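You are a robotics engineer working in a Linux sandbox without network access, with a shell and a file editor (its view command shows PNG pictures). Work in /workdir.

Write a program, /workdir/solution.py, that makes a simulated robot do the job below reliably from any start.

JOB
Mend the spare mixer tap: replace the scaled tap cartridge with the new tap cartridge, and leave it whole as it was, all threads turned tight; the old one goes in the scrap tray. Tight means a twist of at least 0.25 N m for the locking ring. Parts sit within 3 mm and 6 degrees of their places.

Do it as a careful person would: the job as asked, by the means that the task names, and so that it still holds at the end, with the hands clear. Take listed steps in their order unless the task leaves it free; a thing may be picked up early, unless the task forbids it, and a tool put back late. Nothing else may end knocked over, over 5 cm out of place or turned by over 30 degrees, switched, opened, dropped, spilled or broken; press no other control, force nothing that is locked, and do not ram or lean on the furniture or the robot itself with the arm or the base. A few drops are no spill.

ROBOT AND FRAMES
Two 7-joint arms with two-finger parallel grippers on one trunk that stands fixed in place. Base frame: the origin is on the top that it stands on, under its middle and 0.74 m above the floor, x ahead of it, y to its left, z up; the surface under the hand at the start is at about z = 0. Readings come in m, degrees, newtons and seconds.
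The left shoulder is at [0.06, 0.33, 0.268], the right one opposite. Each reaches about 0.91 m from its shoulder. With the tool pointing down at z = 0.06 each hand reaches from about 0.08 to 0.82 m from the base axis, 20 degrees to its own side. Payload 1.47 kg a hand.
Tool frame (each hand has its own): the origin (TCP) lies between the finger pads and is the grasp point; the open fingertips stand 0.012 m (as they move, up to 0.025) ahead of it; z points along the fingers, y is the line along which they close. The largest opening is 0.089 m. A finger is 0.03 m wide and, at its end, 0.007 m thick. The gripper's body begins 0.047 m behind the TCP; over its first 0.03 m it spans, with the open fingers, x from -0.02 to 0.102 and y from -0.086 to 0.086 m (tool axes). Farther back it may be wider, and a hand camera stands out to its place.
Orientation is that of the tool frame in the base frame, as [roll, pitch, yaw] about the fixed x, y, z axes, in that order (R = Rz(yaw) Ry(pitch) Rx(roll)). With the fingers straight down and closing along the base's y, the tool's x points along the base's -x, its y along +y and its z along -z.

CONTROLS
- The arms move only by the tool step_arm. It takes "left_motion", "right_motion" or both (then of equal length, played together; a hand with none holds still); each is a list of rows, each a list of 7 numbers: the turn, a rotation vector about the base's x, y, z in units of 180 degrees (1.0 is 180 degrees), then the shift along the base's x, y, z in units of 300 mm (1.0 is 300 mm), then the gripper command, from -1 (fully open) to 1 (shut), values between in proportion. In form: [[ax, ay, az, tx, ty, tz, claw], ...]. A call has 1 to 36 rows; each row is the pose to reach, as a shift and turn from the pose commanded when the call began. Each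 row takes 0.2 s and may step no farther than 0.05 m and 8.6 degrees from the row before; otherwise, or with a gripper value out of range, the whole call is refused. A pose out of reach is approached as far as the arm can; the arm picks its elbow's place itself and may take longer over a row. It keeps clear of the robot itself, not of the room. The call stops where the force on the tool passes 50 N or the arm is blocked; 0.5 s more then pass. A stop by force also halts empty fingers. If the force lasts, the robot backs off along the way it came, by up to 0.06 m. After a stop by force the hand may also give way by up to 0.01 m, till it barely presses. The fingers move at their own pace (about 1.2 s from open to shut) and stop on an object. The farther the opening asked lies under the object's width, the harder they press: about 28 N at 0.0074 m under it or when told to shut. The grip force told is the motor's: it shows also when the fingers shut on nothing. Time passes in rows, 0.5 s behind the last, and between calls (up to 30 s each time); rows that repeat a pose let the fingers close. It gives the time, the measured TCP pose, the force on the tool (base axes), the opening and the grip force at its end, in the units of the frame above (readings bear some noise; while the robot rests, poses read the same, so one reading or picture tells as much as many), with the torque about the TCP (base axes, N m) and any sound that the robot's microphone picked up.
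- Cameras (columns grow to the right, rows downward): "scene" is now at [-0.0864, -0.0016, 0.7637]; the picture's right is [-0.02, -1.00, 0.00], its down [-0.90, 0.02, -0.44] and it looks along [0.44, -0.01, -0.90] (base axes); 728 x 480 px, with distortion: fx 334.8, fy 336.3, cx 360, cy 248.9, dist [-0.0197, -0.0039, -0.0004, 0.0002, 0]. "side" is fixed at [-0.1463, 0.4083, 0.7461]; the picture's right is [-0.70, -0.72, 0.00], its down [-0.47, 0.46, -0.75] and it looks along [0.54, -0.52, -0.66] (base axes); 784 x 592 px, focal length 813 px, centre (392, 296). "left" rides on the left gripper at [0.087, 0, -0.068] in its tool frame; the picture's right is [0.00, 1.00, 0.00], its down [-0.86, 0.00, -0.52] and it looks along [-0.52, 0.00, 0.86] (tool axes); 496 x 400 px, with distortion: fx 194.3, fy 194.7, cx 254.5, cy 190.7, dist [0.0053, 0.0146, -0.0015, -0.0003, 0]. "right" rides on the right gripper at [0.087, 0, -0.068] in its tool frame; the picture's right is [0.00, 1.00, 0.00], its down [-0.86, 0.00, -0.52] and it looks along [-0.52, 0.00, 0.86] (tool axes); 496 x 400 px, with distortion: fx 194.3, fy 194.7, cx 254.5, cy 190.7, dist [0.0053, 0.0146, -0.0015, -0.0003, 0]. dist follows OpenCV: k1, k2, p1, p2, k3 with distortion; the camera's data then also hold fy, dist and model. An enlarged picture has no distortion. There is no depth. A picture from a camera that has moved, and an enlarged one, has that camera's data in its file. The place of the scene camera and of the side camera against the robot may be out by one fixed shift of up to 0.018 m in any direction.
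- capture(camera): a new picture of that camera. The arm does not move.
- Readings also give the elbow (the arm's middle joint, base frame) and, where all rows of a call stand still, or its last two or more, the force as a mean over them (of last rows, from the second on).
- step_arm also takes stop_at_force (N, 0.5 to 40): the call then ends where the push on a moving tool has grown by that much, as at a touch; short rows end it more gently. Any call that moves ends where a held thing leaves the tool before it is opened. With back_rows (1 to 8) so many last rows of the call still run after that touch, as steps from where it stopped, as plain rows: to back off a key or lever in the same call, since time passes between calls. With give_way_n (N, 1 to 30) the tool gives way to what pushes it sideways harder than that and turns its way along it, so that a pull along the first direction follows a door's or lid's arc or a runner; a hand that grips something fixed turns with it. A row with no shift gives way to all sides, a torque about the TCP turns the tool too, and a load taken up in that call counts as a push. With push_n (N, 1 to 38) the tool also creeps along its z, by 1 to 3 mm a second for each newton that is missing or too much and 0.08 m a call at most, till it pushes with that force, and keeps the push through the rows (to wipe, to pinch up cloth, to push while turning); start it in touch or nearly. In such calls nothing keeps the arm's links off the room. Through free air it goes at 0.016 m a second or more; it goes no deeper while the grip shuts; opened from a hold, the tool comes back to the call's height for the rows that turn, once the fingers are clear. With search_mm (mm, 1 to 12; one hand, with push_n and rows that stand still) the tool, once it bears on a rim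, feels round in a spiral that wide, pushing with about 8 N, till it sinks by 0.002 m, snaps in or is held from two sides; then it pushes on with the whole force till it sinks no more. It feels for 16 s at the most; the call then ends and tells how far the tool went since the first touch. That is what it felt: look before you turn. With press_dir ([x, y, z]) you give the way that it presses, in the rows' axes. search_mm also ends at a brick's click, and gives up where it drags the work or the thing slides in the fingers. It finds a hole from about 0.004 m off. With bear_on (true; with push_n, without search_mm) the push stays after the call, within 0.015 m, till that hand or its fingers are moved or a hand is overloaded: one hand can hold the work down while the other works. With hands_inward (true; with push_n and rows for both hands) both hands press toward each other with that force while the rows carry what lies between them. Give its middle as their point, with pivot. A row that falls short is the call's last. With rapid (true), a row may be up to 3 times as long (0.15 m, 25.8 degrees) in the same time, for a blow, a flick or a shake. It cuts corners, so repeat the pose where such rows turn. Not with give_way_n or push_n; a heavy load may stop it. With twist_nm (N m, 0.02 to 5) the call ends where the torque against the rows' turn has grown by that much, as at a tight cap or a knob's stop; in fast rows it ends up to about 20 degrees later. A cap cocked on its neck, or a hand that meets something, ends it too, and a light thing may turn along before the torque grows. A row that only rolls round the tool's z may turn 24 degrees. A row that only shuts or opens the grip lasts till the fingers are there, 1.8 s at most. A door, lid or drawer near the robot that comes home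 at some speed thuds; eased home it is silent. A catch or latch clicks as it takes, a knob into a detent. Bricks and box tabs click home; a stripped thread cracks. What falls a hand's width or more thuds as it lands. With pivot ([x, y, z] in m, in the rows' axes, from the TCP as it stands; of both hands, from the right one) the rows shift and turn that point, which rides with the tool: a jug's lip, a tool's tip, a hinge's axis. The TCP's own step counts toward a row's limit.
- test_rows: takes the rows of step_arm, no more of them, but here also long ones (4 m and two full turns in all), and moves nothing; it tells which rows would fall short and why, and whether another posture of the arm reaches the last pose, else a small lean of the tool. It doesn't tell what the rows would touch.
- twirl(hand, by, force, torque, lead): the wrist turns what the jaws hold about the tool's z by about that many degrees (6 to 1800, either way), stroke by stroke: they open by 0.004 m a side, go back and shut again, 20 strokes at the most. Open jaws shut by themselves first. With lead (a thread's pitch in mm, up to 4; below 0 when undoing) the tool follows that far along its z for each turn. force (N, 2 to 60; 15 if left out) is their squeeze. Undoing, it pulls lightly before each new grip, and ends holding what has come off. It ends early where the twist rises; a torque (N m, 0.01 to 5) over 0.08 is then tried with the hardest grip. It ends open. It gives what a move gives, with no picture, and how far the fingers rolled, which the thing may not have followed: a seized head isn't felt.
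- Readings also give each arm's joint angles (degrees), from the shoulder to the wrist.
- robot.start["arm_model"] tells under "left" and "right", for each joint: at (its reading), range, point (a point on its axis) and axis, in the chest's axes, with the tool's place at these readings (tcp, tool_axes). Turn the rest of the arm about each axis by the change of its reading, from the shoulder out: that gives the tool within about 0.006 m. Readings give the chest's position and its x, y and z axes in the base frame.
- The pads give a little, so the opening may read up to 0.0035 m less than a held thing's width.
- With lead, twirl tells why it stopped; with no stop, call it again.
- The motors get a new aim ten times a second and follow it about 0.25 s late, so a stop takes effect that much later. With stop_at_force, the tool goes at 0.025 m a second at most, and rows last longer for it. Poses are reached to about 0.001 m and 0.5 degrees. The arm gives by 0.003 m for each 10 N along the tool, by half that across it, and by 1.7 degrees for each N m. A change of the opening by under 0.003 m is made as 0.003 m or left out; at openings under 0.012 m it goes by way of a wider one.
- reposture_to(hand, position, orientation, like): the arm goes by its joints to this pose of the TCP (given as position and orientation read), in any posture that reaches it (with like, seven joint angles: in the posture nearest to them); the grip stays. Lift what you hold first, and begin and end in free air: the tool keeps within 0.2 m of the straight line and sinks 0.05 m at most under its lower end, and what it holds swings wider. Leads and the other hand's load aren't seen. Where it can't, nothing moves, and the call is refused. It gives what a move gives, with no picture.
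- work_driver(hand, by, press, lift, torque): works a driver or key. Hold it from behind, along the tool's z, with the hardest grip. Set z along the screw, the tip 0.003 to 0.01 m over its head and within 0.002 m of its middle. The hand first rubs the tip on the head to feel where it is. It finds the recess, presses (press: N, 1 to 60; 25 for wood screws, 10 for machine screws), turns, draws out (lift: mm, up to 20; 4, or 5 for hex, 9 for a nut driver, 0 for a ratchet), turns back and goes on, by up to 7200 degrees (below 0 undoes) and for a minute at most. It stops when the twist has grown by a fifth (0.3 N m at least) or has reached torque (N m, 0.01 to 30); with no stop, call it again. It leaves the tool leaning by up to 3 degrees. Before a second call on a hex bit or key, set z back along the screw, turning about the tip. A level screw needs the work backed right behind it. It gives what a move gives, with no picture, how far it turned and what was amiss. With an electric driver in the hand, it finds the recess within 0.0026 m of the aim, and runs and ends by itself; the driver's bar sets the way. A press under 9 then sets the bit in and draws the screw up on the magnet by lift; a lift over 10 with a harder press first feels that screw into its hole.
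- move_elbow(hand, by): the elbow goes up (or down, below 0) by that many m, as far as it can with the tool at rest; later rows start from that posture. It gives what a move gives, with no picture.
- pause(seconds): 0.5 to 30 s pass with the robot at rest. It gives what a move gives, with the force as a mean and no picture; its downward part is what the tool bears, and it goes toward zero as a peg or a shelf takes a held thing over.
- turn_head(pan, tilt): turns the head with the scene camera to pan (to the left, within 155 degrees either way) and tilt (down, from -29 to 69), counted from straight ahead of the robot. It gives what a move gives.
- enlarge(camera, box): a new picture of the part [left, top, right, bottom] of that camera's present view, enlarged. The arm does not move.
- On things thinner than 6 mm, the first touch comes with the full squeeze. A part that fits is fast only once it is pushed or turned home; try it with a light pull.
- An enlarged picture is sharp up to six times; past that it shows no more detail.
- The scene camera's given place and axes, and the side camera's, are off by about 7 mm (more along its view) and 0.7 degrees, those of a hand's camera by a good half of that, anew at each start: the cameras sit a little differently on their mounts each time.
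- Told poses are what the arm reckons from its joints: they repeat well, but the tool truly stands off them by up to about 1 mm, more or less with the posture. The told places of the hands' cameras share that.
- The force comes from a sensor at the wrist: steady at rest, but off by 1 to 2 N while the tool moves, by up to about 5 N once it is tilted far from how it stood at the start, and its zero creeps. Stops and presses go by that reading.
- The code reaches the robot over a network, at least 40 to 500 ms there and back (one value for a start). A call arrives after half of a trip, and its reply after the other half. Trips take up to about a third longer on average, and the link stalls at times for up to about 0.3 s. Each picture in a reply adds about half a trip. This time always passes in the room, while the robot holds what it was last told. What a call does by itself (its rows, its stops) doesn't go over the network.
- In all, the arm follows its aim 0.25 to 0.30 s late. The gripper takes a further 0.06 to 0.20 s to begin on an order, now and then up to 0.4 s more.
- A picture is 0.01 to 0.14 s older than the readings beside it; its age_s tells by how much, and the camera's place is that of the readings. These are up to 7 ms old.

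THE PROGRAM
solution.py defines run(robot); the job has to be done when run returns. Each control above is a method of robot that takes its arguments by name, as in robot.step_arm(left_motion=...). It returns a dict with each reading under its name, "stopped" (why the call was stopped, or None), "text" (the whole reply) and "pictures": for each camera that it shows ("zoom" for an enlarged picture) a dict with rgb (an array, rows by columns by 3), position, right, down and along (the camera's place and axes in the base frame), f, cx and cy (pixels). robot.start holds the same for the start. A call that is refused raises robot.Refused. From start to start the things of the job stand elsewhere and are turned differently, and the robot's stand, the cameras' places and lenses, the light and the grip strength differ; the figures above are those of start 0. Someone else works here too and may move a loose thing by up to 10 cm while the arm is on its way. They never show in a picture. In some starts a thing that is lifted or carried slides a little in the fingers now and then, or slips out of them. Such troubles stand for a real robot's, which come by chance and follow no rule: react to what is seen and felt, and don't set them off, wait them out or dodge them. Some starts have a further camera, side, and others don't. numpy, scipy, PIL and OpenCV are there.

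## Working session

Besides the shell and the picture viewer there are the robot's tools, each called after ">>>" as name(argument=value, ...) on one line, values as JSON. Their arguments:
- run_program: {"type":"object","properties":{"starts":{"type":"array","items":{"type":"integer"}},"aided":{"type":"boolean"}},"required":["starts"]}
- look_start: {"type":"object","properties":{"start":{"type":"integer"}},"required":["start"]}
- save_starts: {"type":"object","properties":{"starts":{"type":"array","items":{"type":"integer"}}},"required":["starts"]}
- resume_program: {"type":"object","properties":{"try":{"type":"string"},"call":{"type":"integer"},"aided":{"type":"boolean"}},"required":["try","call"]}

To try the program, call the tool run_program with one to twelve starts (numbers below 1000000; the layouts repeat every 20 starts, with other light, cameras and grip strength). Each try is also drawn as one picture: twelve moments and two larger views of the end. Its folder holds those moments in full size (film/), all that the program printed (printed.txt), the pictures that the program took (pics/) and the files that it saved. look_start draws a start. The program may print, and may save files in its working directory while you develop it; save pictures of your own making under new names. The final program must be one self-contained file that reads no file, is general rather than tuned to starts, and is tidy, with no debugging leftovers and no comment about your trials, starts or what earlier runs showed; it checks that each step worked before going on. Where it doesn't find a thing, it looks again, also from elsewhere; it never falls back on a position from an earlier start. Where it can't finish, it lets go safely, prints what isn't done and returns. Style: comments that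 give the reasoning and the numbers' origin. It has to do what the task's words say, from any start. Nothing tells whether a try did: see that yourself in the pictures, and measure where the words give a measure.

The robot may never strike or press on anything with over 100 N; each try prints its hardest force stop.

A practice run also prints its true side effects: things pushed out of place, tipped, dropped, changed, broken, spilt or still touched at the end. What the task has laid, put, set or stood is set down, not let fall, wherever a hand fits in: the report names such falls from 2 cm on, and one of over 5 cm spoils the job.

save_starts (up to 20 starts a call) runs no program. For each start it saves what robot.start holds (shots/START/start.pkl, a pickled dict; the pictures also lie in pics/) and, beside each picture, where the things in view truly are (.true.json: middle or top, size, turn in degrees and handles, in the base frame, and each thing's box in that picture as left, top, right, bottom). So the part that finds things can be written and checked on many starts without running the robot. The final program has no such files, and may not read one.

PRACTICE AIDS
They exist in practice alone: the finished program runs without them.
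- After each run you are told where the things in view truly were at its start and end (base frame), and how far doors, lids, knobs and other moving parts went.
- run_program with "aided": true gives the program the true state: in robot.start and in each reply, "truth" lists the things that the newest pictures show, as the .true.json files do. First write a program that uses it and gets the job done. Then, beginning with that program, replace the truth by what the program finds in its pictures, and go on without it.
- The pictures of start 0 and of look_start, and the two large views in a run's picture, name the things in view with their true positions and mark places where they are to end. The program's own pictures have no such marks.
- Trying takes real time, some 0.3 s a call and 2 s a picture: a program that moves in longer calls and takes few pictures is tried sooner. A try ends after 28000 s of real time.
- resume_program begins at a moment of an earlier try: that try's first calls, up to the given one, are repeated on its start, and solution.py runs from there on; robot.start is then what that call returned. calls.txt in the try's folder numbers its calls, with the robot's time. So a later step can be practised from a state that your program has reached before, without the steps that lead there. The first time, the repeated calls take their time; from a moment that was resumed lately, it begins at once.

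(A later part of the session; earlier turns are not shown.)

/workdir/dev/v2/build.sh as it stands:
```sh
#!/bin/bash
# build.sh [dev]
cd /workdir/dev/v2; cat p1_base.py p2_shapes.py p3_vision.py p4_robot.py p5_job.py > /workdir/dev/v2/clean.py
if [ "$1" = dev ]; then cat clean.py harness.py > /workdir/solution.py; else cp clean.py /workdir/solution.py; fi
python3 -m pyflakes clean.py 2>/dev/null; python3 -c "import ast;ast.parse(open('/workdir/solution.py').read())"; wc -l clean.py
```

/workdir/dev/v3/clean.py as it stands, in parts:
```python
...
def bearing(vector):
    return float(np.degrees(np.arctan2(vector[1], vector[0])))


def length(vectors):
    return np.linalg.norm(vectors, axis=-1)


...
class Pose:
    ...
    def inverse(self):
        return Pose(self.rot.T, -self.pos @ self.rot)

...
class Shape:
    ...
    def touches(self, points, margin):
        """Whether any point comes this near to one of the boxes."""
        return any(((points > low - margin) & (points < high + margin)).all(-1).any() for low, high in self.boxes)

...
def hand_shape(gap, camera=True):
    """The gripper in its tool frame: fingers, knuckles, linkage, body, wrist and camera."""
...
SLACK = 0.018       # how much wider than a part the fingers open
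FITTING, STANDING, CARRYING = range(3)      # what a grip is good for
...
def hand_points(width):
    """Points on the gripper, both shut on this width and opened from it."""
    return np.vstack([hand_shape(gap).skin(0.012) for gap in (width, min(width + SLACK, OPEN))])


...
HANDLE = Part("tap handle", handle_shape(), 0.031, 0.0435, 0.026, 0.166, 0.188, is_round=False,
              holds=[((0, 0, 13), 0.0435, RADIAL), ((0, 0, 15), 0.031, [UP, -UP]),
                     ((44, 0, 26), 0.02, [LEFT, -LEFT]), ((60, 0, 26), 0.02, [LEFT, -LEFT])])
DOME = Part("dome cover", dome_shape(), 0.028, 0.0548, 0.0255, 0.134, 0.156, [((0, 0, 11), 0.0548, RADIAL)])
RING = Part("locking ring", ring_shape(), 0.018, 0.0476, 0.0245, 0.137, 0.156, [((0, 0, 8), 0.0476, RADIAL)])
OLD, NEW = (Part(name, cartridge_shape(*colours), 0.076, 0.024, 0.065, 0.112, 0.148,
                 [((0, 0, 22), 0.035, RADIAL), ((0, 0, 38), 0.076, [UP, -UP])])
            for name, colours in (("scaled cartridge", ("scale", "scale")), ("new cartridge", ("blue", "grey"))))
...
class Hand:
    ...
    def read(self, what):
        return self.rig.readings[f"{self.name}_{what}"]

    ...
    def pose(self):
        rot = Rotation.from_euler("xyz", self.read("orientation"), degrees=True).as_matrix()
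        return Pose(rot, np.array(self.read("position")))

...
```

```bash
cd /workdir/dev/v3; cat > /tmp/g.py <<'EOF'
import time,collections
exec(open('/workdir/dev/v3/clean.py').read())
for P in (DOME,RING,NEW,HANDLE):
    T=[g for g in P.square_grips+P.other_grips if g.use!=CARRYING]
    tab=collections.defaultdict(list)
    for g in P.other_grips:
        if g.use!=CARRYING: continue
        y=g.pose.rot[:,1]
        if P.is_round and not(abs(y[1]-1)<1e-6 or (g.width==0.076 and abs(g.pose.rot[0,2]-1)<1e-6)): continue
        if P is HANDLE and (round(length(g.pose.lean))%45 or (g.width>0.04 and round(bearing(y))%90) or (g.width==0.031 and round(bearing(g.pose.rot[:,2]))%45)): continue
        F=g.pose(hand_points(g.width))
        ok=any(not any(hand_shape(t.width+m).touches(t.pose.inverse()(F),0.005) for m in (0,SLACK)) for t in T)
        key=(round(g.width*1000),round(length(g.pose.lean)),'cam up' if g.pose.rot[2,0]>0.01 else 'cam dn' if g.pose.rot[2,0]<-0.01 else 'cam --')+((round(bearing(g.pose.rot[:,2])),) if P is HANDLE else ())
        tab[key].append('x' if ok else '.')
    print(P.name,' | '.join(f"{' '.join(map(str,k))} {''.join(v)}" for k,v in sorted(tab.items())))
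EOF
python3 /tmp/g.py
```

```text
dome cover 55 0 cam -- .. | 55 15 cam dn .. | 55 15 cam up .. | 55 30 cam dn ... | 55 30 cam up ... | 55 45 cam dn ... | 55 45 cam up ... | 55 60 cam dn ... | 55 60 cam up ... | 55 75 cam dn ... | 55 75 cam up ... | 55 90 cam dn xx. | 55 90 cam up ... | 55 105 cam dn xxx | 55 105 cam up xxx | 55 120 cam dn xxx | 55 120 cam up xxx | 55 135 cam dn xxx | 55 135 cam up xxx | 55 150 cam dn xxx | 55 150 cam up xxx | 55 165 cam dn xxx | 55 165 cam up xxx | 55 180 cam -- xxx
locking ring 48 0 cam -- .. | 48 15 cam dn ... | 48 15 cam up ... | 48 30 cam dn ... | 48 30 cam up ... | 48 45 cam dn ... | 48 45 cam up ... | 48 60 cam dn ... | 48 60 cam up ... | 48 75 cam dn ... | 48 75 cam up ... | 48 90 cam dn xx. | 48 90 cam up ... | 48 105 cam dn xxx | 48 105 cam up xxx | 48 120 cam dn xxx | 48 120 cam up xxx | 48 135 cam dn xxx | 48 135 cam up xxx | 48 150 cam dn xxx | 48 150 cam up xxx | 48 165 cam dn xxx | 48 165 cam up xxx | 48 180 cam -- xxx
new cartridge 35 30 cam dn . | 35 30 cam up . | 35 45 cam dn .. | 35 45 cam up . | 35 60 cam dn ... | 35 60 cam up ... | 35 75 cam dn ... | 35 75 cam up ... | 35 90 cam dn ... | 35 90 cam up ... | 35 105 cam dn xx. | 35 105 cam up xx. | 35 120 cam dn xxx | 35 120 cam up xxx | 35 135 cam dn .x. | 35 135 cam up .x. | 35 150 cam dn x.x | 35 150 cam up x.x | 35 165 cam dn x.. | 35 165 cam up x.. | 35 180 cam -- xx. | 76 90 cam -- xxxxxx
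tap handle 20 45 cam dn 0 . | 20 45 cam dn 180 xx | 20 90 cam dn 180 xxxxxx | 20 90 cam up 180 xxxxxx | 20 135 cam dn 180 xxxxxx | 20 135 cam up 180 xxxxxx | 20 180 cam -- 0 xxxxxxxxxxxx | 31 90 cam -- -135 ..... | 31 90 cam -- -90 xxxxxx | 31 90 cam -- -45 xxxxxx | 31 90 cam -- 0 xxxxxx | 31 90 cam -- 45 xxxxxx | 31 90 cam -- 90 xxxxxx | 31 90 cam -- 135 ..... | 44 0 cam -- 0 x | 44 0 cam -- 180 . | 44 45 cam dn 0 xxx | 44 45 cam dn 180 . | 44 45 cam up 0 xxx | 44 45 cam up 180 ... | 44 90 cam dn 0 xxx | 44 90 cam up 0 xxx | 44 135 cam dn 0 xxx | 44 135 cam dn 180 xxx | 44 135 cam up 0 xxx | 44 135 cam up 180 xxx | 44 180 cam -- 0 xxxxxxxx
```

```bash
cd /workdir/dev/v3; wc -l *.py; cat build.sh; cat p1_base.py p2_shapes.py
```

```text
  1842 clean.py
    26 drops.py
     4 ed.py
    87 harness.py
    46 mock.py
    16 o.py
   135 p1_base.py
   324 p2_shapes.py
   148 p3_vision.py
   209 p4_robot.py
   228 p5_scene.py
   274 p6_scout.py
   524 p7_job.py
    34 t.py
  3897 total
#!/bin/bash
# build.sh [dev [extra.py]]
cd /workdir/dev/v3; cat p[1-7]_*.py > clean.py
if [ "$1" = dev ]; then cat clean.py harness.py $2 > /workdir/solution.py; else cp clean.py /workdir/solution.py; fi
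python3 -m pyflakes clean.py 2>/dev/null; python3 -c "import ast;ast.parse(open('/workdir/solution.py').read())"; wc -l clean.py; awk 'length>120{print "long",FNR}' clean.py
"""Replace the cartridge of a mixer tap.

The handle, the dome cover, the locking ring and the old cartridge come off in that order, and
the parts go back on in reverse with the new cartridge. The left hand does the work. The right
one holds the loose-standing tap down while parts are pulled off, and helps to turn over a part
that has fallen on its head. Things are found by matching their known shapes to pictures, and
are measured again just before each grip. A step that goes wrong is taken up again from what a
new look shows.
"""
import functools
import heapq
import itertools
from collections import namedtuple

import cv2
import numpy as np
from scipy import ndimage
from scipy.optimize import least_squares
from scipy.spatial.transform import Rotation


class Mishap(Exception):
    """A step went wrong; it may be tried again after a new look."""


class Failed(Exception):
    """The job cannot go on."""


# ------------------------------------------------------------------ geometry
# Metres and degrees throughout; only the shapes are written in millimetres.

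MM = 0.001
AHEAD, LEFT, UP = np.eye(3)
STILL = np.zeros(3)


def wrap(angle):
    return (angle + 180) % 360 - 180


def heading(azimuth):
    return np.array([np.cos(np.radians(azimuth)), np.sin(np.radians(azimuth)), 0])


def bearing(vector):
    return float(np.degrees(np.arctan2(vector[1], vector[0])))


def length(vectors):
    return np.linalg.norm(vectors, axis=-1)


def apart(a, b):
    """Distance as seen from above."""
    return length((a - b)[..., :2])


def at(xy, z):
    return np.array([xy[0], xy[1], z])


def turn(axis, angle):
    return Rotation.from_rotvec(np.asarray(axis, float) * angle, degrees=True).as_matrix()


def pointing_down(azimuth):
    """Tool axes with the fingers down and the hand camera out toward this azimuth."""
    return np.column_stack([heading(azimuth), heading(azimuth - 90), -UP])


def grid(centre, reach, step):
    """Level square of points round a centre."""
    line = np.arange(-round(reach / step), round(reach / step) + 1) * step
    return centre + np.stack(np.meshgrid(line, line, [0]), -1).reshape(-1, 3)


class Pose:
    """A frame: its axes as columns, and its origin. Called on points, it carries them outward."""

    def __init__(self, rot, pos=STILL):
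        self.rot, self.pos = rot, pos

    def __matmul__(self, other):
        return Pose(self.rot @ other.rot, self.rot @ other.pos + self.pos)

    def __call__(self, points):
        return points @ self.rot.T + self.pos

    def inverse(self):
        return Pose(self.rot.T, -self.pos @ self.rot)

    def shifted(self, shift):
        return Pose(self.rot, self.pos + shift)

    def raised_to(self, height):
        return Pose(self.rot, at(self.pos, max(height, self.pos[2])))

    def turn_to(self, other):
        """Rotation vector, in the outer frame, that gives this frame the other's axes."""
        return Rotation.from_matrix(other.rot @ self.rot.T).as_rotvec(degrees=True)

    def is_near(self, other, distance, angle):
        return length(other.pos - self.pos) < distance and length(self.turn_to(other)) < angle

    @property
    def yaw(self):
        return bearing(self.rot[:, 0])

    @property
    def tilt(self):
        """Angle between the z axis and straight up."""
        return float(np.degrees(np.arccos(np.clip(self.rot[2, 2], -1, 1))))

    @property
    def lean(self):
        """Of a tool: the rotation vector that swings its fingers out from straight down."""
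        return heading(bearing(self.rot[:, 2]) - 90) * (180 - self.tilt)

    @property
    def plumb_yaw(self):
        """Of a tool: its yaw once the fingers are swung back to straight down."""
        return bearing(turn(self.lean, -1) @ self.rot[:, 0])

    def back(self, distance):
        """Of a tool: drawn back along its fingers."""
        return self.shifted(-distance * self.rot[:, 2])


def upright(pos=STILL, yaw=0.0):
    return Pose(turn(UP, yaw), pos)


def yaws(start, stop, step):
    return [upright(yaw=yaw) for yaw in np.arange(start, stop, step)]


# -------------------------------------------------------------------- shapes
# Sizes are measured in enlarged pictures of the things, and checked against the finger gap.

# Colours as (log red/green, log blue/green, tolerance). Such ratios hardly change with the light.
COLOURS = {
    "green": (-0.16, -0.15, 0.14), "red": (0.90, -0.09, 0.45), "blue": (-0.50, 0.45, 0.50),
    "grey": (0.06, -0.04, 0.17), "brass": (0.27, -0.86, 0.32), "scale": (0.14, -0.26, 0.22),
}


def circle(r, z, y=0.0, count=12):
    """Points on a level circle."""
    angle = np.arange(count) * 2 * np.pi / count
    return np.column_stack([r * np.cos(angle), y + r * np.sin(angle), np.full(count, z)])


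class Shape:
    """A rigid thing as a camera sees it: edges, solids and patches of colour."""

    def __init__(self):
        self.edges = []     # (points, tangents, weight): edges fixed on the thing
        self.rods = []      # (start, end, radius, bore, weight): solid, with sides that show as edges
        self.boxes = []     # (low corner, high corner): solid
        self.patches = []   # (colour, points)
        self.skins = {}

    def rim(self, r, z, weight=1.0, y=0.0):
        count = int(np.clip(2 * r, 10, 36))
        tangents = np.cross(UP, circle(1, 0, count=count))
        self.edges.append((circle(r, z, y, count) * MM, tangents, weight))
        return self

    def line(self, start, end, weight=1.0):
        along = np.subtract(end, start)
        points = start + np.linspace(0.06, 0.94, 14)[:, None] * along
        self.edges.append((points * MM, np.tile(along / length(along), (14, 1)), weight))
        return self

    def frame(self, corners, weight=1.0):
        for start, end in zip(corners, np.roll(corners, 1, axis=0)):
            self.line(start, end, weight)
        return self

    def rod(self, start, end, r, weight=1.0, bore=0.0):
        self.rods.append((np.multiply(start, MM), np.multiply(end, MM), r * MM, bore * MM, weight))
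        return self

    def wall(self, r, bottom, top, weight=1.0, bore=0.0):
        return self.rod((0, 0, bottom), (0, 0, top), r, weight, bore)

    def box(self, low, high):
        self.boxes.append((np.multiply(low, MM), np.multiply(high, MM)))
        return self

    def patch(self, colour, *points):
        self.patches.append((colour, np.vstack(points) * MM))
        return self

    def add(self, other, height):
        """Stack another shape on the same axis."""
        lift = UP * height
        self.edges += [(points + lift, tangents, weight) for points, tangents, weight in other.edges]
        self.rods += [(start + lift, end + lift, *rest) for start, end, *rest in other.rods]
        self.boxes += [(low + lift, high + lift) for low, high in other.boxes]
        self.patches += [(colour, points + lift) for colour, points in other.patches]
        return self

    def middle(self):
        points = np.vstack([edge[0] for edge in self.edges])
        return (points.min(0) + points.max(0)) / 2

    def extent(self):
        return length(np.ptp(np.vstack([edge[0] for edge in self.edges]), axis=0))

    def skin(self, step=0.004):
        """Points on the surfaces of the solids, at most step apart."""
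        def spread(low, high):
            return np.linspace(low, high, int(np.ceil(length(np.atleast_1d(high - low)) / step)) + 1)
        if step not in self.skins:
            points = []
            for (low, high), face in itertools.product(self.boxes, range(3)):
                lines = [[a, b] if k == face else spread(a, b) for k, (a, b) in enumerate(zip(low, high))]
                points.append(np.stack(np.meshgrid(*lines), -1).reshape(-1, 3))
            for start, end, r, bore, _ in self.rods:
                axes = Rotation.align_vectors([end - start], [UP])[0].as_matrix()
                hoop = circle(1, 0, count=int(np.ceil(2 * np.pi * r / step)) + 3) @ axes.T
                points += [middle + hoop * r for middle in spread(start, end)]
                points += [middle + hoop * inner for middle in (start, end) for inner in spread(bore, r)]
            self.skins[step] = np.vstack(points)
        return self.skins[step]

    def resting(self, rot):
        """The pose with these axes that has the middle over the origin and the lowest point at height 0."""
        return Pose(rot, -at(rot @ self.middle, (self.skin() @ rot[2]).min()))

    def touches(self, points, margin):
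        """Whether any point comes this near to one of the boxes."""
        return any(((points > low - margin) & (points < high + margin)).all(-1).any() for low, high in self.boxes)

    def outline(self, eye):
        """Edge points, their tangents and weights, with the rods' sides as seen from eye."""
        edges = list(self.edges)
        for start, end, r, _, weight in self.rods:
            axis = (end - start) / length(end - start)
            toward = eye - start - axis * ((eye - start) @ axis)
            if weight and length(toward) > r:
                graze = np.degrees(np.arccos(r / length(toward)))
                count = int(np.clip(length(end - start) / 0.003, 4, 14))
                middle = start + np.linspace(0.1, 0.9, count)[:, None] * (end - start)
                for side in (graze, -graze):
                    out = turn(axis, side) @ toward * r / length(toward)
                    edges.append((middle + out, np.tile(axis, (count, 1)), weight))
        return (np.vstack([edge[0] for edge in edges]), np.vstack([edge[1] for edge in edges]),
                np.concatenate([np.full(len(edge[0]), edge[2]) for edge in edges]))

    def hides(self, points, eye):
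        """Which points have a solid between them and the eye.

        Each ray is cut to the stretches that lie inside a solid: one for a box, and for a rod one
        on either side of its bore. The solids are taken a little small, so that they do not hide
        their own edges.
        """
        shrink, rays = 0.2 * MM, eye - points + 1e-9
        stretches = []
        for low, high in self.boxes:
            cuts = np.sort([(low + shrink - points) / rays, (high - shrink - points) / rays], axis=0)
            stretches.append((cuts[0].max(-1), cuts[1].min(-1)))
        for start, end, r, bore, _ in self.rods:
            axis = (end - start) / length(end - start)
            ends = [(start - points) @ axis + shrink, (end - points) @ axis - shrink]
            enter, leave = np.sort(ends / (rays @ axis), axis=0)
            out, across = np.cross(points - start, axis), np.cross(rays, axis)
            rate = (across ** 2).sum(-1)
            nearest = -(out * across).sum(-1) / rate
            outer, inner = (np.sqrt(np.maximum(nearest ** 2 - ((out ** 2).sum(-1) - radius ** 2) / rate, 0))
                            for radius in (r - shrink, bore + shrink))
            for near, far in ((nearest - outer, nearest - inner), (nearest + inner, nearest + outer)):
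                stretches.append((np.maximum(near, enter), np.minimum(far, leave)))
        first = 1.5 * MM / length(rays)
        return np.any([np.maximum(enter, first) < np.minimum(leave, 1) for enter, leave in stretches], axis=0)


def handle_shape():
    """x runs along the lever; the blue dot lies to its left."""
    shape = Shape().wall(22, 0, 27.4, 0.5).wall(18.6, 27, 31, 0).box((18, -10, 23), (89, 10, 30))
    shape.rim(21.7, 0.2, 0.5).rim(22, 27.4).rim(18.6, 31).rim(7.3, 0, 1.5)
    shape.rim(2.5, 31, 2, y=8).rim(2.5, 31, 2, y=-8)
    for y in (10, -10):
        shape.line((22, y, 30), (87, y, 30.5)).line((22, y, 23), (87, y, 23), 0.5)
    shape.patch("grey", circle(14, 31), circle(14, 0))
    return shape.patch("blue", (0, 8, 31)).patch("red", (0, -8, 31))


def dome_shape():
    shape = Shape().wall(27.5, 0, 22.8, 0.5, bore=24.5).wall(26.1, 22, 26, 0, bore=23)
    shape.wall(25, 25.5, 26.5, 0, bore=13.1).wall(21, 25.5, 27.6, 0, bore=13.1)
    shape.rim(27.4, 0.2, 0.6).rim(27.5, 22.8, 0.5).rim(26.1, 26).rim(13.1, 27.6, 1.5).rim(13.1, 25.8)
    return shape.patch("grey", circle(18, 28), circle(18, 25))


def ring_shape():
    shape = Shape().wall(24, 0, 16.5, bore=20.6).wall(22, 15, 18, 0, bore=12.6)
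    shape.rim(24, 0).rim(24, 16.5, 0.5).rim(23.2, 17.6, 0.5).rim(12.6, 18).rim(20.6, 0).rim(12.6, 15, 0.5)
    return shape.patch("brass", circle(18.5, 18), circle(24, 8), circle(17, 15))


def cartridge_shape(body, head):
    shape = Shape().wall(17.5, 0, 37).wall(12, 36, 52.5).wall(10, 52, 54, 0).wall(4.5, 53, 74.4)
    shape.rim(17.5, 0.5).rim(17.5, 6.2).rim(17.5, 37).rim(12, 37.5).rim(12, 52.5).rim(11, 54.2)
    shape.rim(4.5, 74.5, 2).rim(3, 76)
    shape.patch(body, circle(17.5, 15), circle(17.5, 28), circle(15, 37))
    return shape.patch(head, circle(8.5, 54), circle(12, 47))


def body_shape():
    """The bare tap on its block; x runs along the spout."""
    shape = Shape().box((-60, -60, 0), (120, 60, 36))
    for z, weight in ((36, 1.0), (0, 0.4)):
        shape.frame([(-60, -60, z), (120, -60, z), (120, 60, z), (-60, 60, z)], weight)
    shape.wall(27.5, 36, 132.3, 0.7).wall(20.6, 132, 146.8)
    shape.rim(30, 41, 0.7).rim(27.5, 132.3).rim(20.6, 134).rim(20.6, 146.8).rim(18.5, 147.6)
    shape.rod((27, 0, 78), (100, 0, 94), 11.4).rod((108, 0, 80), (108, 0, 107), 12, 0)
    return shape.patch("brass", circle(20.6, 141))


def tray_shape(colour):
    shape = Shape().frame([(100, 100, 12), (100, -100, 12), (-100, -100, 12), (-100, 100, 12)])
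    for low, high in ((-100, -93), (93, 100)):
        shape.box((low, -100, 0), (high, 100, 12)).box((-100, low, 0), (100, high, 12))
    return shape.patch(colour, grid(UP * 4, 80, 40))


def leaflet_shape():
    """A board that leans back along y from its foot edge, with its prop behind."""
    shape = Shape().frame([(-210, 0, 0), (210, 0, 0), (210, 135, 265), (-210, 135, 265)])
    for share in np.linspace(0.01, 1, 27):
        shape.box((-210, 135 * share, 265 * share - 10), (210, 193, 265 * share))
    return shape.patch("grey", [(x, 135 * s, 265 * s) for x in (-195, 0, 195) for s in (0.05, 0.5, 0.95)])


def posts_shape():
    """The robot's own posts: those of the two arms, and that of the head, which leans back."""
    shape = Shape().wall(45, 0, 60, 0).box((0, -25, 0), (90, 25, 60)).rod((0, 0, 60), (-150, 0, 500), 25, 0)
    return shape.rod((60, 330, 0), (60, 330, 340), 70, 0).rod((60, -330, 0), (60, -330, 340), 70, 0)


def fingertips(gap):
    """How far the fingertips stand ahead of the TCP: they swing forward as they close."""
    return np.interp(gap, [0.024, 0.043, 0.055, 0.073, 0.089], [24.6, 23.4, 21.7, 17.5, 12]) * MM


@functools.cache
def hand_shape(gap, camera=True):
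    """The gripper in its tool frame: fingers, knuckles, linkage, body, wrist and camera."""
    half, tip = gap / 2 / MM, fingertips(gap) / MM
    shape = Shape()
    for side in (1, -1):
        for width, outer, back, front in ((15, 9, -20, tip), (15, 14, -20, tip - 18), (18, 30, -42, tip - 38)):
            low, high = sorted([side * half, side * (half + outer)])
            shape.box((-width, low, back), (width, high, front))
    shape.box((-20, -52 - 0.78 * half, -85), (20, 52 + 0.78 * half, -45)).box((-20, -49, -85), (35, 49, -47))
    shape.box((-35, -49, -160), (35, 49, -85)).box((-54, -16, -115), (-30, 16, -78)).wall(48, -300, -160, 0)
    return shape.box((0, -20, -97), (107, 20, -63)) if camera else shape


def tap_shape(parts):
    shape = body_shape()
    for part in parts:
        shape.add(part.shape, part.seat)
    return shape


PARTS_TRAY, SCRAP_TRAY = tray_shape("green"), tray_shape("red")
LEAFLET, POSTS = leaflet_shape(), posts_shape()
TRAY_FLOOR, BLOCK_TOP = 0.004, 0.036


# --------------------------------------------------------------------- parts

OPEN = 0.089        # the largest finger gap
SLACK = 0.018       # how much wider than a part the fingers open

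FITTING, STANDING, CARRYING = range(3)      # what a grip is good for


class Grip(namedtuple("Grip", "pose width use cost")):
    """A tool pose, the finger gap there, what the grip is good for, and how much it is disliked."""

    def moved(self, by, cost=0.0):
        return self._replace(pose=by @ self.pose, cost=self.cost + cost)


@functools.cache
def hand_points(width):
    """Points on the gripper, both shut on this width and opened from it."""
    return np.vstack([hand_shape(gap).skin(0.012) for gap in (width, min(width + SLACK, OPEN))])


class Part:
    """A part of the tap; its origin is the middle of its bottom.

    width   the finger gap in the square grip from above, with which it is fitted
    reach   height of the TCP in that grip; the fingertips stay 2 to 4 mm clear of the table,
            or of the cartridge's shoulder
    seat    height of the part's bottom on the whole tap
    entry   height of its bottom when it can first touch the tap on its way down
    holds   (point, width, lines to close along), for gripping it when it has fallen
    """

    def __init__(self, name, shape, height, width, reach, seat, entry, holds, is_round=True):
        self.name, self.shape, self.height, self.width, self.reach = name, shape, height, width, reach
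        self.seat, self.entry, self.holds, self.is_round = seat, entry, holds, is_round

    def square_grip(self, azimuth):
        return Grip(Pose(pointing_down(azimuth), UP * self.reach), self.width, FITTING, 0.0)

    def square_grips(self):
        azimuths = range(0, 360, 15) if self.is_round else (0, 180, 15, -15, 165, 195)     # past the lever
        return [self.square_grip(azimuth) for azimuth in azimuths]

    def other_grips(self):
        """From all round each hold, deep and shallow, wherever the rest of the part is not in the way.

        The part can be stood up from a grip that keeps the hand above its bottom.
        """
        grips = []
        for point, width, lines in self.holds:
            for line, angle, depth in itertools.product(lines, range(0, 360, 15), (0.004, 0.01, 0.016)):
                along = turn(line, angle) @ (AHEAD if line[2] else UP)
                pose = Pose(np.column_stack([np.cross(line, along), line, along]),
                            np.multiply(point, MM) + along * (depth - fingertips(width)))
                skin = pose.inverse()(self.shape.skin())
                if not any(hand_shape(width + more).touches(skin, 0.002) for more in (0.006, SLACK)):
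                    stands = length(pose.lean) < 50 and pose(hand_points(width))[:, 2].min() > 0.002
                    cost = 1.5 + 0.003 * length(pose.lean) if stands else 2.5 + 0.003 * pose.tilt
                    grips.append(Grip(pose, width, STANDING if stands else CARRYING, cost - 20 * depth))
        return grips

    def stances(self, rolls, pitches=(0,)):
        """The part rolled about its x axis and pitched, at every 15 degrees of yaw, on a floor at height 0."""
        rots = []
        for roll, pitch in itertools.product(rolls, (0,) if self.is_round else pitches):
            # A round part's yaw counts only as far as its axis leans over.
            count = 24 * np.sin(np.radians(roll)) + 0.5 if self.is_round else 24
            rots += [turn(UP, yaw) @ turn(LEFT, pitch) @ turn(AHEAD, roll)
                     for yaw in np.linspace(0, 360, max(int(np.ceil(count)), 0), endpoint=False)]
        return [self.shape.resting(rot) for rot in rots]


RADIAL = [heading(azimuth) for azimuth in range(0, 360, 15)]
HANDLE = Part("tap handle", handle_shape(), 0.031, 0.0435, 0.026, 0.166, 0.188, is_round=False,
              holds=[((0, 0, 13), 0.0435, RADIAL), ((0, 0, 15), 0.031, [UP, -UP]),
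                     ((44, 0, 26), 0.02, [LEFT, -LEFT]), ((60, 0, 26), 0.02, [LEFT, -LEFT])])
DOME = Part("dome cover", dome_shape(), 0.028, 0.0548, 0.0255, 0.134, 0.156, [((0, 0, 11), 0.0548, RADIAL)])
RING = Part("locking ring", ring_shape(), 0.018, 0.0476, 0.0245, 0.137, 0.156, [((0, 0, 8), 0.0476, RADIAL)])
OLD, NEW = (Part(name, cartridge_shape(*colours), 0.076, 0.024, 0.065, 0.112, 0.148,
                 [((0, 0, 22), 0.035, RADIAL), ((0, 0, 38), 0.076, [UP, -UP])])
            for name, colours in (("scaled cartridge", ("scale", "scale")), ("new cartridge", ("blue", "grey"))))
```

```bash
cd /workdir/dev/v3; cat p3_vision.py p4_robot.py
```

```text
# -------------------------------------------------------------------- vision
# A thing is found by laying its shape over a picture: the score is high where the picture has
# edges along the shape's edges and the right colours on its patches. A true match scores 0.4
# to 1, chance stays under 0.3.

Match = namedtuple("Match", "pose score")
NO_MATCH = Match(None, 0.0)


def sliding(by, yaw=0.0, rise=0.0):
    """The moves, as (shift, turn), by which a standing thing's pose may be off."""
    moves = [(AHEAD * by, STILL), (LEFT * by, STILL)]
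    return moves + [(STILL, UP * yaw)] * bool(yaw) + [(UP * rise, STILL)] * bool(rise)


def tumbling(by, angle, axes=(AHEAD, LEFT, UP)):
    """The same for a thing that may lie any way."""
    return sliding(by, rise=by) + [(STILL, axis * angle) for axis in axes]


class View:
    """An undistorted picture with its camera, and the things known to stand in its way."""

    def __init__(self, name, rgb, f, centre, camera, screens):
        self.name, self.rgb = name, rgb.astype(np.float32)
        self.f, self.centre, self.camera, self.screens = f, np.array(centre), camera, screens
        self.size = np.array(rgb.shape[1::-1])
        self.maps = {}

    def pixels(self, points):
        seen = self.camera.inverse()(points)
        return seen[..., :2] / np.maximum(seen[..., 2:], MM) * self.f + self.centre

    def covers(self, points):
        pixels = self.pixels(points)
        return ((pixels > 2) & (pixels < self.size - 3)).all(-1)

    def shows(self, points, also=()):
        """Which points are in the picture and not hidden."""
        shown = self.covers(points)
        for shape, pose in [*self.screens, *also]:
            local = pose.inverse()
            shown &= ~shape.hides(local(points), local(self.camera.pos))
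        return shown

    def sample(self, image, points):
        """Values of a picture-sized array at a table of points; 0 outside the picture."""
        return cv2.remap(image, self.pixels(points).astype(np.float32), None, cv2.INTER_LINEAR)

    def hues(self):
        red, green, blue = cv2.split(np.log(cv2.GaussianBlur(self.rgb, (0, 0), 1) + 4))
        return np.dstack([red - green, blue - green])

    def colour(self, name):
        """1 where the picture has this colour, falling to 0 beyond its tolerance."""
        if name not in self.maps:
            off = length(self.hues() - COLOURS[name][:2]) / COLOURS[name][2]
            glare = self.rgb.max(-1) > 250      # a burnt-out pixel may be of any colour
            self.maps[name] = np.maximum(1 / (1 + off ** 4), 0.6 * glare).astype(np.float32)
        return self.maps[name]

    def edges(self, blur):
        """Edge direction as a doubled angle, so that light-dark and dark-light count alike.

        Strength is taken against the neighbourhood, as chrome gives faint and glaring edges
        side by side. The floor of 0.04 keeps wood grain and picture noise from counting.
        """
        blur = 2 ** (round(2 * np.log2(max(blur, 0.8))) / 2)
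        if blur not in self.maps:
            image = cv2.GaussianBlur(np.log(self.rgb + 20), (0, 0), blur)
            image = 2 * image - image.mean(-1, keepdims=True)     # hue counts double
            dy, dx = (slope * blur for slope in np.gradient(image, axis=(0, 1)))
            xx, yy, xy = (dx * dx).sum(-1), (dy * dy).sum(-1), (dx * dy).sum(-1)
            level = 0.3 * (xx + yy) + 1.2 * cv2.GaussianBlur(xx + yy, (0, 0), 2 * blur) + 0.04 ** 2
            self.maps[blur] = np.dstack([(xx - yy) / level, 2 * xy / level]).astype(np.float32)
        return self.maps[blur]

    def scorer(self, shape, pose, grain, coloured=True, screened=True):
        """A function that rates poses near this one, with edges blurred to about grain."""
        eye = pose.inverse()(self.camera.pos)

        def shown(local):
            return ~shape.hides(local, eye) & (self.shows if screened else self.covers)(pose(local))
        points, tangents, weights = shape.outline(eye)
        kept = shown(points)
        # A few edges fit anywhere by chance, so a thing that is mostly out of sight cannot score high.
        weights = weights / max(weights[kept].sum(), 0.4 * weights[~shape.hides(points, eye)].sum(), 1)
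        points, tangents, weights = points[kept], tangents[kept], weights[kept]
        if len(points) < 25:
            return lambda rots, places: np.zeros(len(places))
        step = self.pixels(pose(points + tangents * MM)) - self.pixels(pose(points))
        angle = 2 * np.arctan2(step[:, 1], step[:, 0])
        wanted = -np.column_stack([np.cos(angle), np.sin(angle)]) * weights[:, None]
        depth = np.median(self.camera.inverse()(pose(points))[:, 2])
        edges = self.edges(grain * self.f / max(depth, 0.05))
        patches = [(self.colour(name), spots[shown(spots)]) for name, spots in shape.patches if coloured]

        def score(rots, places):
            def placed(local):
                return local @ np.swapaxes(rots, -1, -2) + places[:, None]
            fit = np.einsum("pnk,nk->p", self.sample(edges, placed(points)), wanted)
            hues = [self.sample(image, placed(spots)).mean(1) for image, spots in patches if len(spots)]
            return fit * (0.25 + 0.75 * np.mean(hues, 0)) if hues else fit
        return score

    def refine(self, shape, pose, moves, coarse, fine):
        """Best pose nearby: clouds of poses shrink round their best members, on ever sharper edges."""
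        random, pivot = np.random.default_rng(0), UP * shape.middle[2]
        moves = np.array([np.r_[shift, spin] for shift, spin in moves], float)
        for grain, width in zip(np.geomspace(coarse, fine, 3), (1, 0.5, 0.25)):
            score = self.scorer(shape, pose, grain, coloured=False)
            middle, spread = np.zeros(len(moves)), np.eye(len(moves)) * width ** 2
            for _ in range(2 + len(moves)):
                cloud = random.multivariate_normal(middle, spread, 40 * len(moves))
                cloud[0] = middle
                rots = Rotation.from_rotvec((cloud @ moves)[:, 3:], degrees=True).as_matrix() @ pose.rot
                places = pose(pivot) - rots @ pivot + (cloud @ moves)[:, :3]
                best = np.argsort(-score(rots, places), kind="stable")[:len(cloud) // 8]
                off = cloud[best] - middle
                middle, spread = cloud[best].mean(0), 0.8 * off.T @ off / len(best) + 0.1 * spread
            pose = Pose(rots[best[0]], places[best[0]])
        return Match(pose, float(self.scorer(shape, pose, fine)(pose.rot, pose.pos[None])[0]))

    def search(self, shape, stances, places, step, moves, fine=0.0003, keep=4):
        """Try every stance shifted to every place (step apart) and refine the best few; best first.

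        The outline changes with the line of sight, so it is drawn anew for each tile of places
        that spans some 15 degrees of the view.
        """
        places = places[self.covers(places + stances[0](shape.middle))]
        if not len(places):
            return [NO_MATCH]
        span = max(0.09, 0.27 * length(places + stances[0].pos - self.camera.pos).min())
        tiles = np.unique((places - places.min(0)) // span, axis=0, return_inverse=True)[1].ravel()
        rated = np.zeros((len(stances), len(places)))
        for (row, stance), tile in itertools.product(enumerate(stances), np.unique(tiles)):
            some = places[tiles == tile]
            score = self.scorer(shape, stance.shifted(some.mean(0)), step / 2, screened=not tiles.any())
            rated[row, tiles == tile] = score(stance.rot, some + stance.pos)
        found, rots = [], np.array([stance.rot for stance in stances])
        while len(found) < keep and rated.max() > 0:
            row, column = np.unravel_index(rated.argmax(), rated.shape)
            alike = np.einsum("rij,ij->r", rots, rots[row]) > 2.7      # within 30 degrees
            rated[np.ix_(alike, length(places - places[column]) < 2.5 * step)] = 0
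            found.append(self.refine(shape, stances[row].shifted(places[column]), moves, max(step / 2, fine), fine))
        return sorted(found, key=lambda match: -match.score) or [NO_MATCH]


# --------------------------------------------------------------------- robot

GIVE = np.array([0.15, 0.15, 0.3]) * MM     # how far a hand that points down gives, per newton


class Rig:
    """The robot, with its latest readings and the sounds heard so far."""

    def __init__(self, robot):
        self.robot, self.readings, self.sounds = robot, robot.start, []

    def call(self, control, **arguments):
        reply = getattr(self.robot, control)(**arguments)
        if "left_position" in reply:
            self.readings = reply
        self.sounds += [line for line in reply["text"].splitlines() if line.startswith("heard")]
        return reply


class Hand:
    """One arm's readings, plain moves and reach."""

    def __init__(self, rig, name):
        self.rig, self.name, self.side = rig, name, 1 if name == "left" else -1
        self.shoulder = np.array([0.06, 0.33 * self.side, 0.268])
        self.asked_gap = self.gap if self.read("finger_force") < 5 else 0.0
        self.tare()

    def read(self, what):
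        return self.rig.readings[f"{self.name}_{what}"]

    @property
    def pose(self):
        rot = Rotation.from_euler("xyz", self.read("orientation"), degrees=True).as_matrix()
        return Pose(rot, np.array(self.read("position")))

    @property
    def gap(self):
        return self.read("finger_gap")

    def tare(self):
        """The wrist sensor's zero creeps, so it is taken anew just before each contact."""
        self.zero = np.r_[self.read("contact_force"), self.read("wrist_torque")]

    @property
    def force(self):
        return self.read("contact_force") - self.zero[:3]

    @property
    def twist(self):
        return self.read("wrist_torque")[2] - self.zero[5]

    def row(self, shift, spin):
        claw = np.clip(1 - 2 * self.asked_gap / OPEN, -1, 1)
        return [float(value) for value in (*np.divide(spin, 180), *np.divide(shift, 0.3), claw)]

    def move(self, shift=STILL, spin=STILL, gap=None, step=0.035, rate=8, rest=0, **stops):
        """Shift and turn, step and rate to a row, then rest some rows. Tells why it stopped."""
        if gap is not None:
            self.asked_gap = gap
        count = int(np.clip(np.ceil(max(length(shift) / step, length(spin) / rate)), 1, 36 - rest))
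        shares = np.minimum(np.arange(1, count + rest + 1) / count, 1)
        rows = [self.row(share * shift, share * spin) for share in shares]
        return self.rig.call("step_arm", **{self.name + "_motion": rows}, **stops)["stopped"]

    def go(self, pose, **how):
        return self.move(pose.pos - self.pose.pos, self.pose.turn_to(pose), **how)

    def settle(self, pose):
        """Work off the last millimetre, which a long move leaves."""
        for _ in range(3):
            if not self.pose.is_near(pose, 0.8 * MM, 0.5):
                self.go(pose, rest=1)

    def yield_and_feed(self, rise):
        """Go up or down a little, and sideways as far as the work pushes the hand."""
        self.move(at(np.clip(self.force, -8, 8) * GIVE, rise), rest=2)
        return self.force[2]

    def load(self, push=0.0):
        """Move till the hand presses down with this force, and with none sideways."""
        for _ in range(6):
            excess = self.force - UP * push
            if length(excess) < 4:
                return
            self.move(np.clip(excess, -14, 14) * GIVE, rest=2)

    def azimuth(self, pos):
        return bearing(pos - self.shoulder)

    def wrist(self, pose):
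        """In the arm model the wrist lies 0.247 m behind the TCP and 0.076 m off the tool's axis."""
        return pose(0.076 * heading(bearing(pose.inverse()(self.shoulder))) - 0.247 * UP)

    def forearm(self, pose):
        """Points under the forearm. It is 0.351 m long, the upper arm 0.298 m, and the elbow is up."""
        wrist = self.wrist(pose)
        span = length(wrist - self.shoulder)
        along = (span ** 2 + 0.298 ** 2 - 0.351 ** 2) / (2 * span)
        elbow = self.shoulder + (wrist - self.shoulder) * along / span + UP * np.sqrt(max(0.298 ** 2 - along ** 2, 0))
        girth = np.vstack([circle(50, 0), circle(35, -35), (0, 0, -50)]) * MM
        return (np.linspace(wrist, elbow, 10)[:, None] + girth).reshape(-1, 3)

    def roll(self, pose):
        """The last joint's angle at a pose, give or take the elbow's swing."""
        return wrap(pose.plumb_yaw - self.azimuth(self.wrist(pose)))

    def strain(self, pose):
        """How ill a pose suits the arm, which spans 0.18 to 0.64 m from shoulder to wrist.

        A tool that leans outward comes in line with the forearm, where the wrist spins wildly.
        """
        roll, span = abs(self.roll(pose)), length(self.wrist(pose) - self.shoulder)
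        if roll > 155 or not 0.18 < span < 0.64:
            return np.inf
        outward = pose.rot[:, 2] @ heading(self.azimuth(self.wrist(pose)))
        return 0.0003 * roll + 3 * max(0, 0.24 - span, span - 0.59) + max(0, outward - 0.3)

    def route(self, start, end, least=1):
        """Poses along a straight line, turning the way round that the last joint allows.

        They are near enough together for a plain turn to lead from each to the next.
        """
        first = self.azimuth(self.wrist(start)) + self.side * self.read("joint angles")[6]
        first += wrap(start.plumb_yaw - first)
        sweep = self.azimuth(self.wrist(end)) + self.roll(end) - first
        piece = 170 if max(length(start.lean), length(end.lean)) < 10 else 60
        shares = np.linspace(0, 1, max(least, int(abs(sweep) // piece) + 1) + 1)[1:]
        return [Pose(turn(start.lean + share * (end.lean - start.lean), 1) @ pointing_down(first + share * sweep),
                     start.pos + share * (end.pos - start.pos)) for share in shares]

    def reaches(self, poses):
        """Whether the arm can go through these poses. Turns add up, also beyond half a turn."""
        rows, last = [], STILL
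        for pose in poses:
            spin = self.pose.turn_to(pose)
            other_way = spin * (1 - 360 / max(length(spin), 1e-6))
            last = spin if length(spin - last) < length(other_way - last) else other_way
            rows.append(self.row(pose.pos - self.pose.pos, last))
        return "every row is in reach" in self.rig.call("test_rows", **{self.name + "_motion": rows})["text"]


class Eyes:
    """Takes views with the scene camera and the left hand's camera."""

    def __init__(self, rig, hand):
        self.rig, self.hand = rig, hand
        self.wide = {name: rig.readings["pictures"][name] for name in ("scene", "left")}
        self.mount = hand.pose.inverse() @ self.told(self.wide["left"])
        self.fix = upright()      # how the hand camera sits against its told pose

    @staticmethod
    def told(picture):
        axes = np.column_stack([picture["right"], picture["down"], picture["along"]])
        return Pose(Rotation.from_matrix(axes).as_matrix(), np.array(picture["position"]))

    def view(self, name, picture, rgb, screens):
        camera = self.told(picture) @ self.fix if name == "left" else self.told(picture)
        return View(name, rgb, picture["f"], (picture["cx"], picture["cy"]), camera, screens)

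    def look(self, name, screens=()):
        picture = self.wide[name] = self.rig.call("capture", camera=name)["pictures"][name]
        plain = np.array([[picture["f"], 0, picture["cx"]], [0, picture["f"], picture["cy"]], [0, 0, 1]])
        lens = plain.copy()
        lens[1, 1] = picture.get("fy", picture["f"])
        bend = cv2.initUndistortRectifyMap(lens, np.array(picture.get("dist", np.zeros(5)), float), None,
                                           plain, picture["rgb"].shape[1::-1], cv2.CV_32FC1)
        rgb = cv2.remap(picture["rgb"], *bend, cv2.INTER_LINEAR, borderMode=cv2.BORDER_REPLICATE)
        return self.view(name, picture, rgb, screens)

    def zoom(self, name, point, size, screens=()):
        """An enlarged view, about size metres high, round a point."""
        wide = self.wide[name]
        camera = self.hand.pose @ self.mount @ self.fix if name == "left" else self.told(wide)
        seen = camera.inverse()(point)
        scale, bounds = wide["f"] / max(seen[2], 0.05), np.array(wide["rgb"].shape[1::-1])
        half = bounds * np.clip(size * scale / bounds[1], 1 / 6, 0.9) / 2     # sharp up to six times
        middle = np.clip(seen[:2] * scale + (wide["cx"], wide["cy"]), half, bounds - half)
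        box = [int(value) for value in (*(middle - half), *(middle + half))]
        picture = self.rig.call("enlarge", camera=name, box=box)["pictures"]["zoom"]
        return self.view(name, picture, picture["rgb"], screens)

    def calibrate(self, sightings):
        """Correct the hand camera's pose so that several (view, pose) of the fitted handle agree.

        The camera is out by about 4 mm and 0.4 degrees, far more than the parts' play allows.
        Gives the tap's pose and the misfit that is left.
        """
        marks = circle(20, 31, count=4) * MM

        def fix(x):
            return Pose(Rotation.from_rotvec(x[3:6], degrees=True).as_matrix(), x[:3] * MM)

        def handle(x):
            return upright(at(x[6:8] * MM, HANDLE.seat), x[8])

        def misfits(x):
            errors = []
            for view, pose in sightings:
                seen = view.camera.inverse()(pose(marks))
                due = (view.camera @ self.fix.inverse() @ fix(x)).inverse()(handle(x)(marks))
                errors.append((due * seen[:, 2:] / due[:, 2:] - seen)[:, :2] / (0.1 * MM))
            return np.r_[np.ravel(errors), x[:3] / 4, x[3:6] / 0.4]
        first = sightings[0][1]
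        result = least_squares(misfits, np.r_[np.zeros(6), first.pos[:2] / MM, first.yaw])
        self.fix = fix(result.x)
        return handle(result.x).shifted(-UP * HANDLE.seat), np.std(result.fun[:-6]) * 0.1 * MM
```

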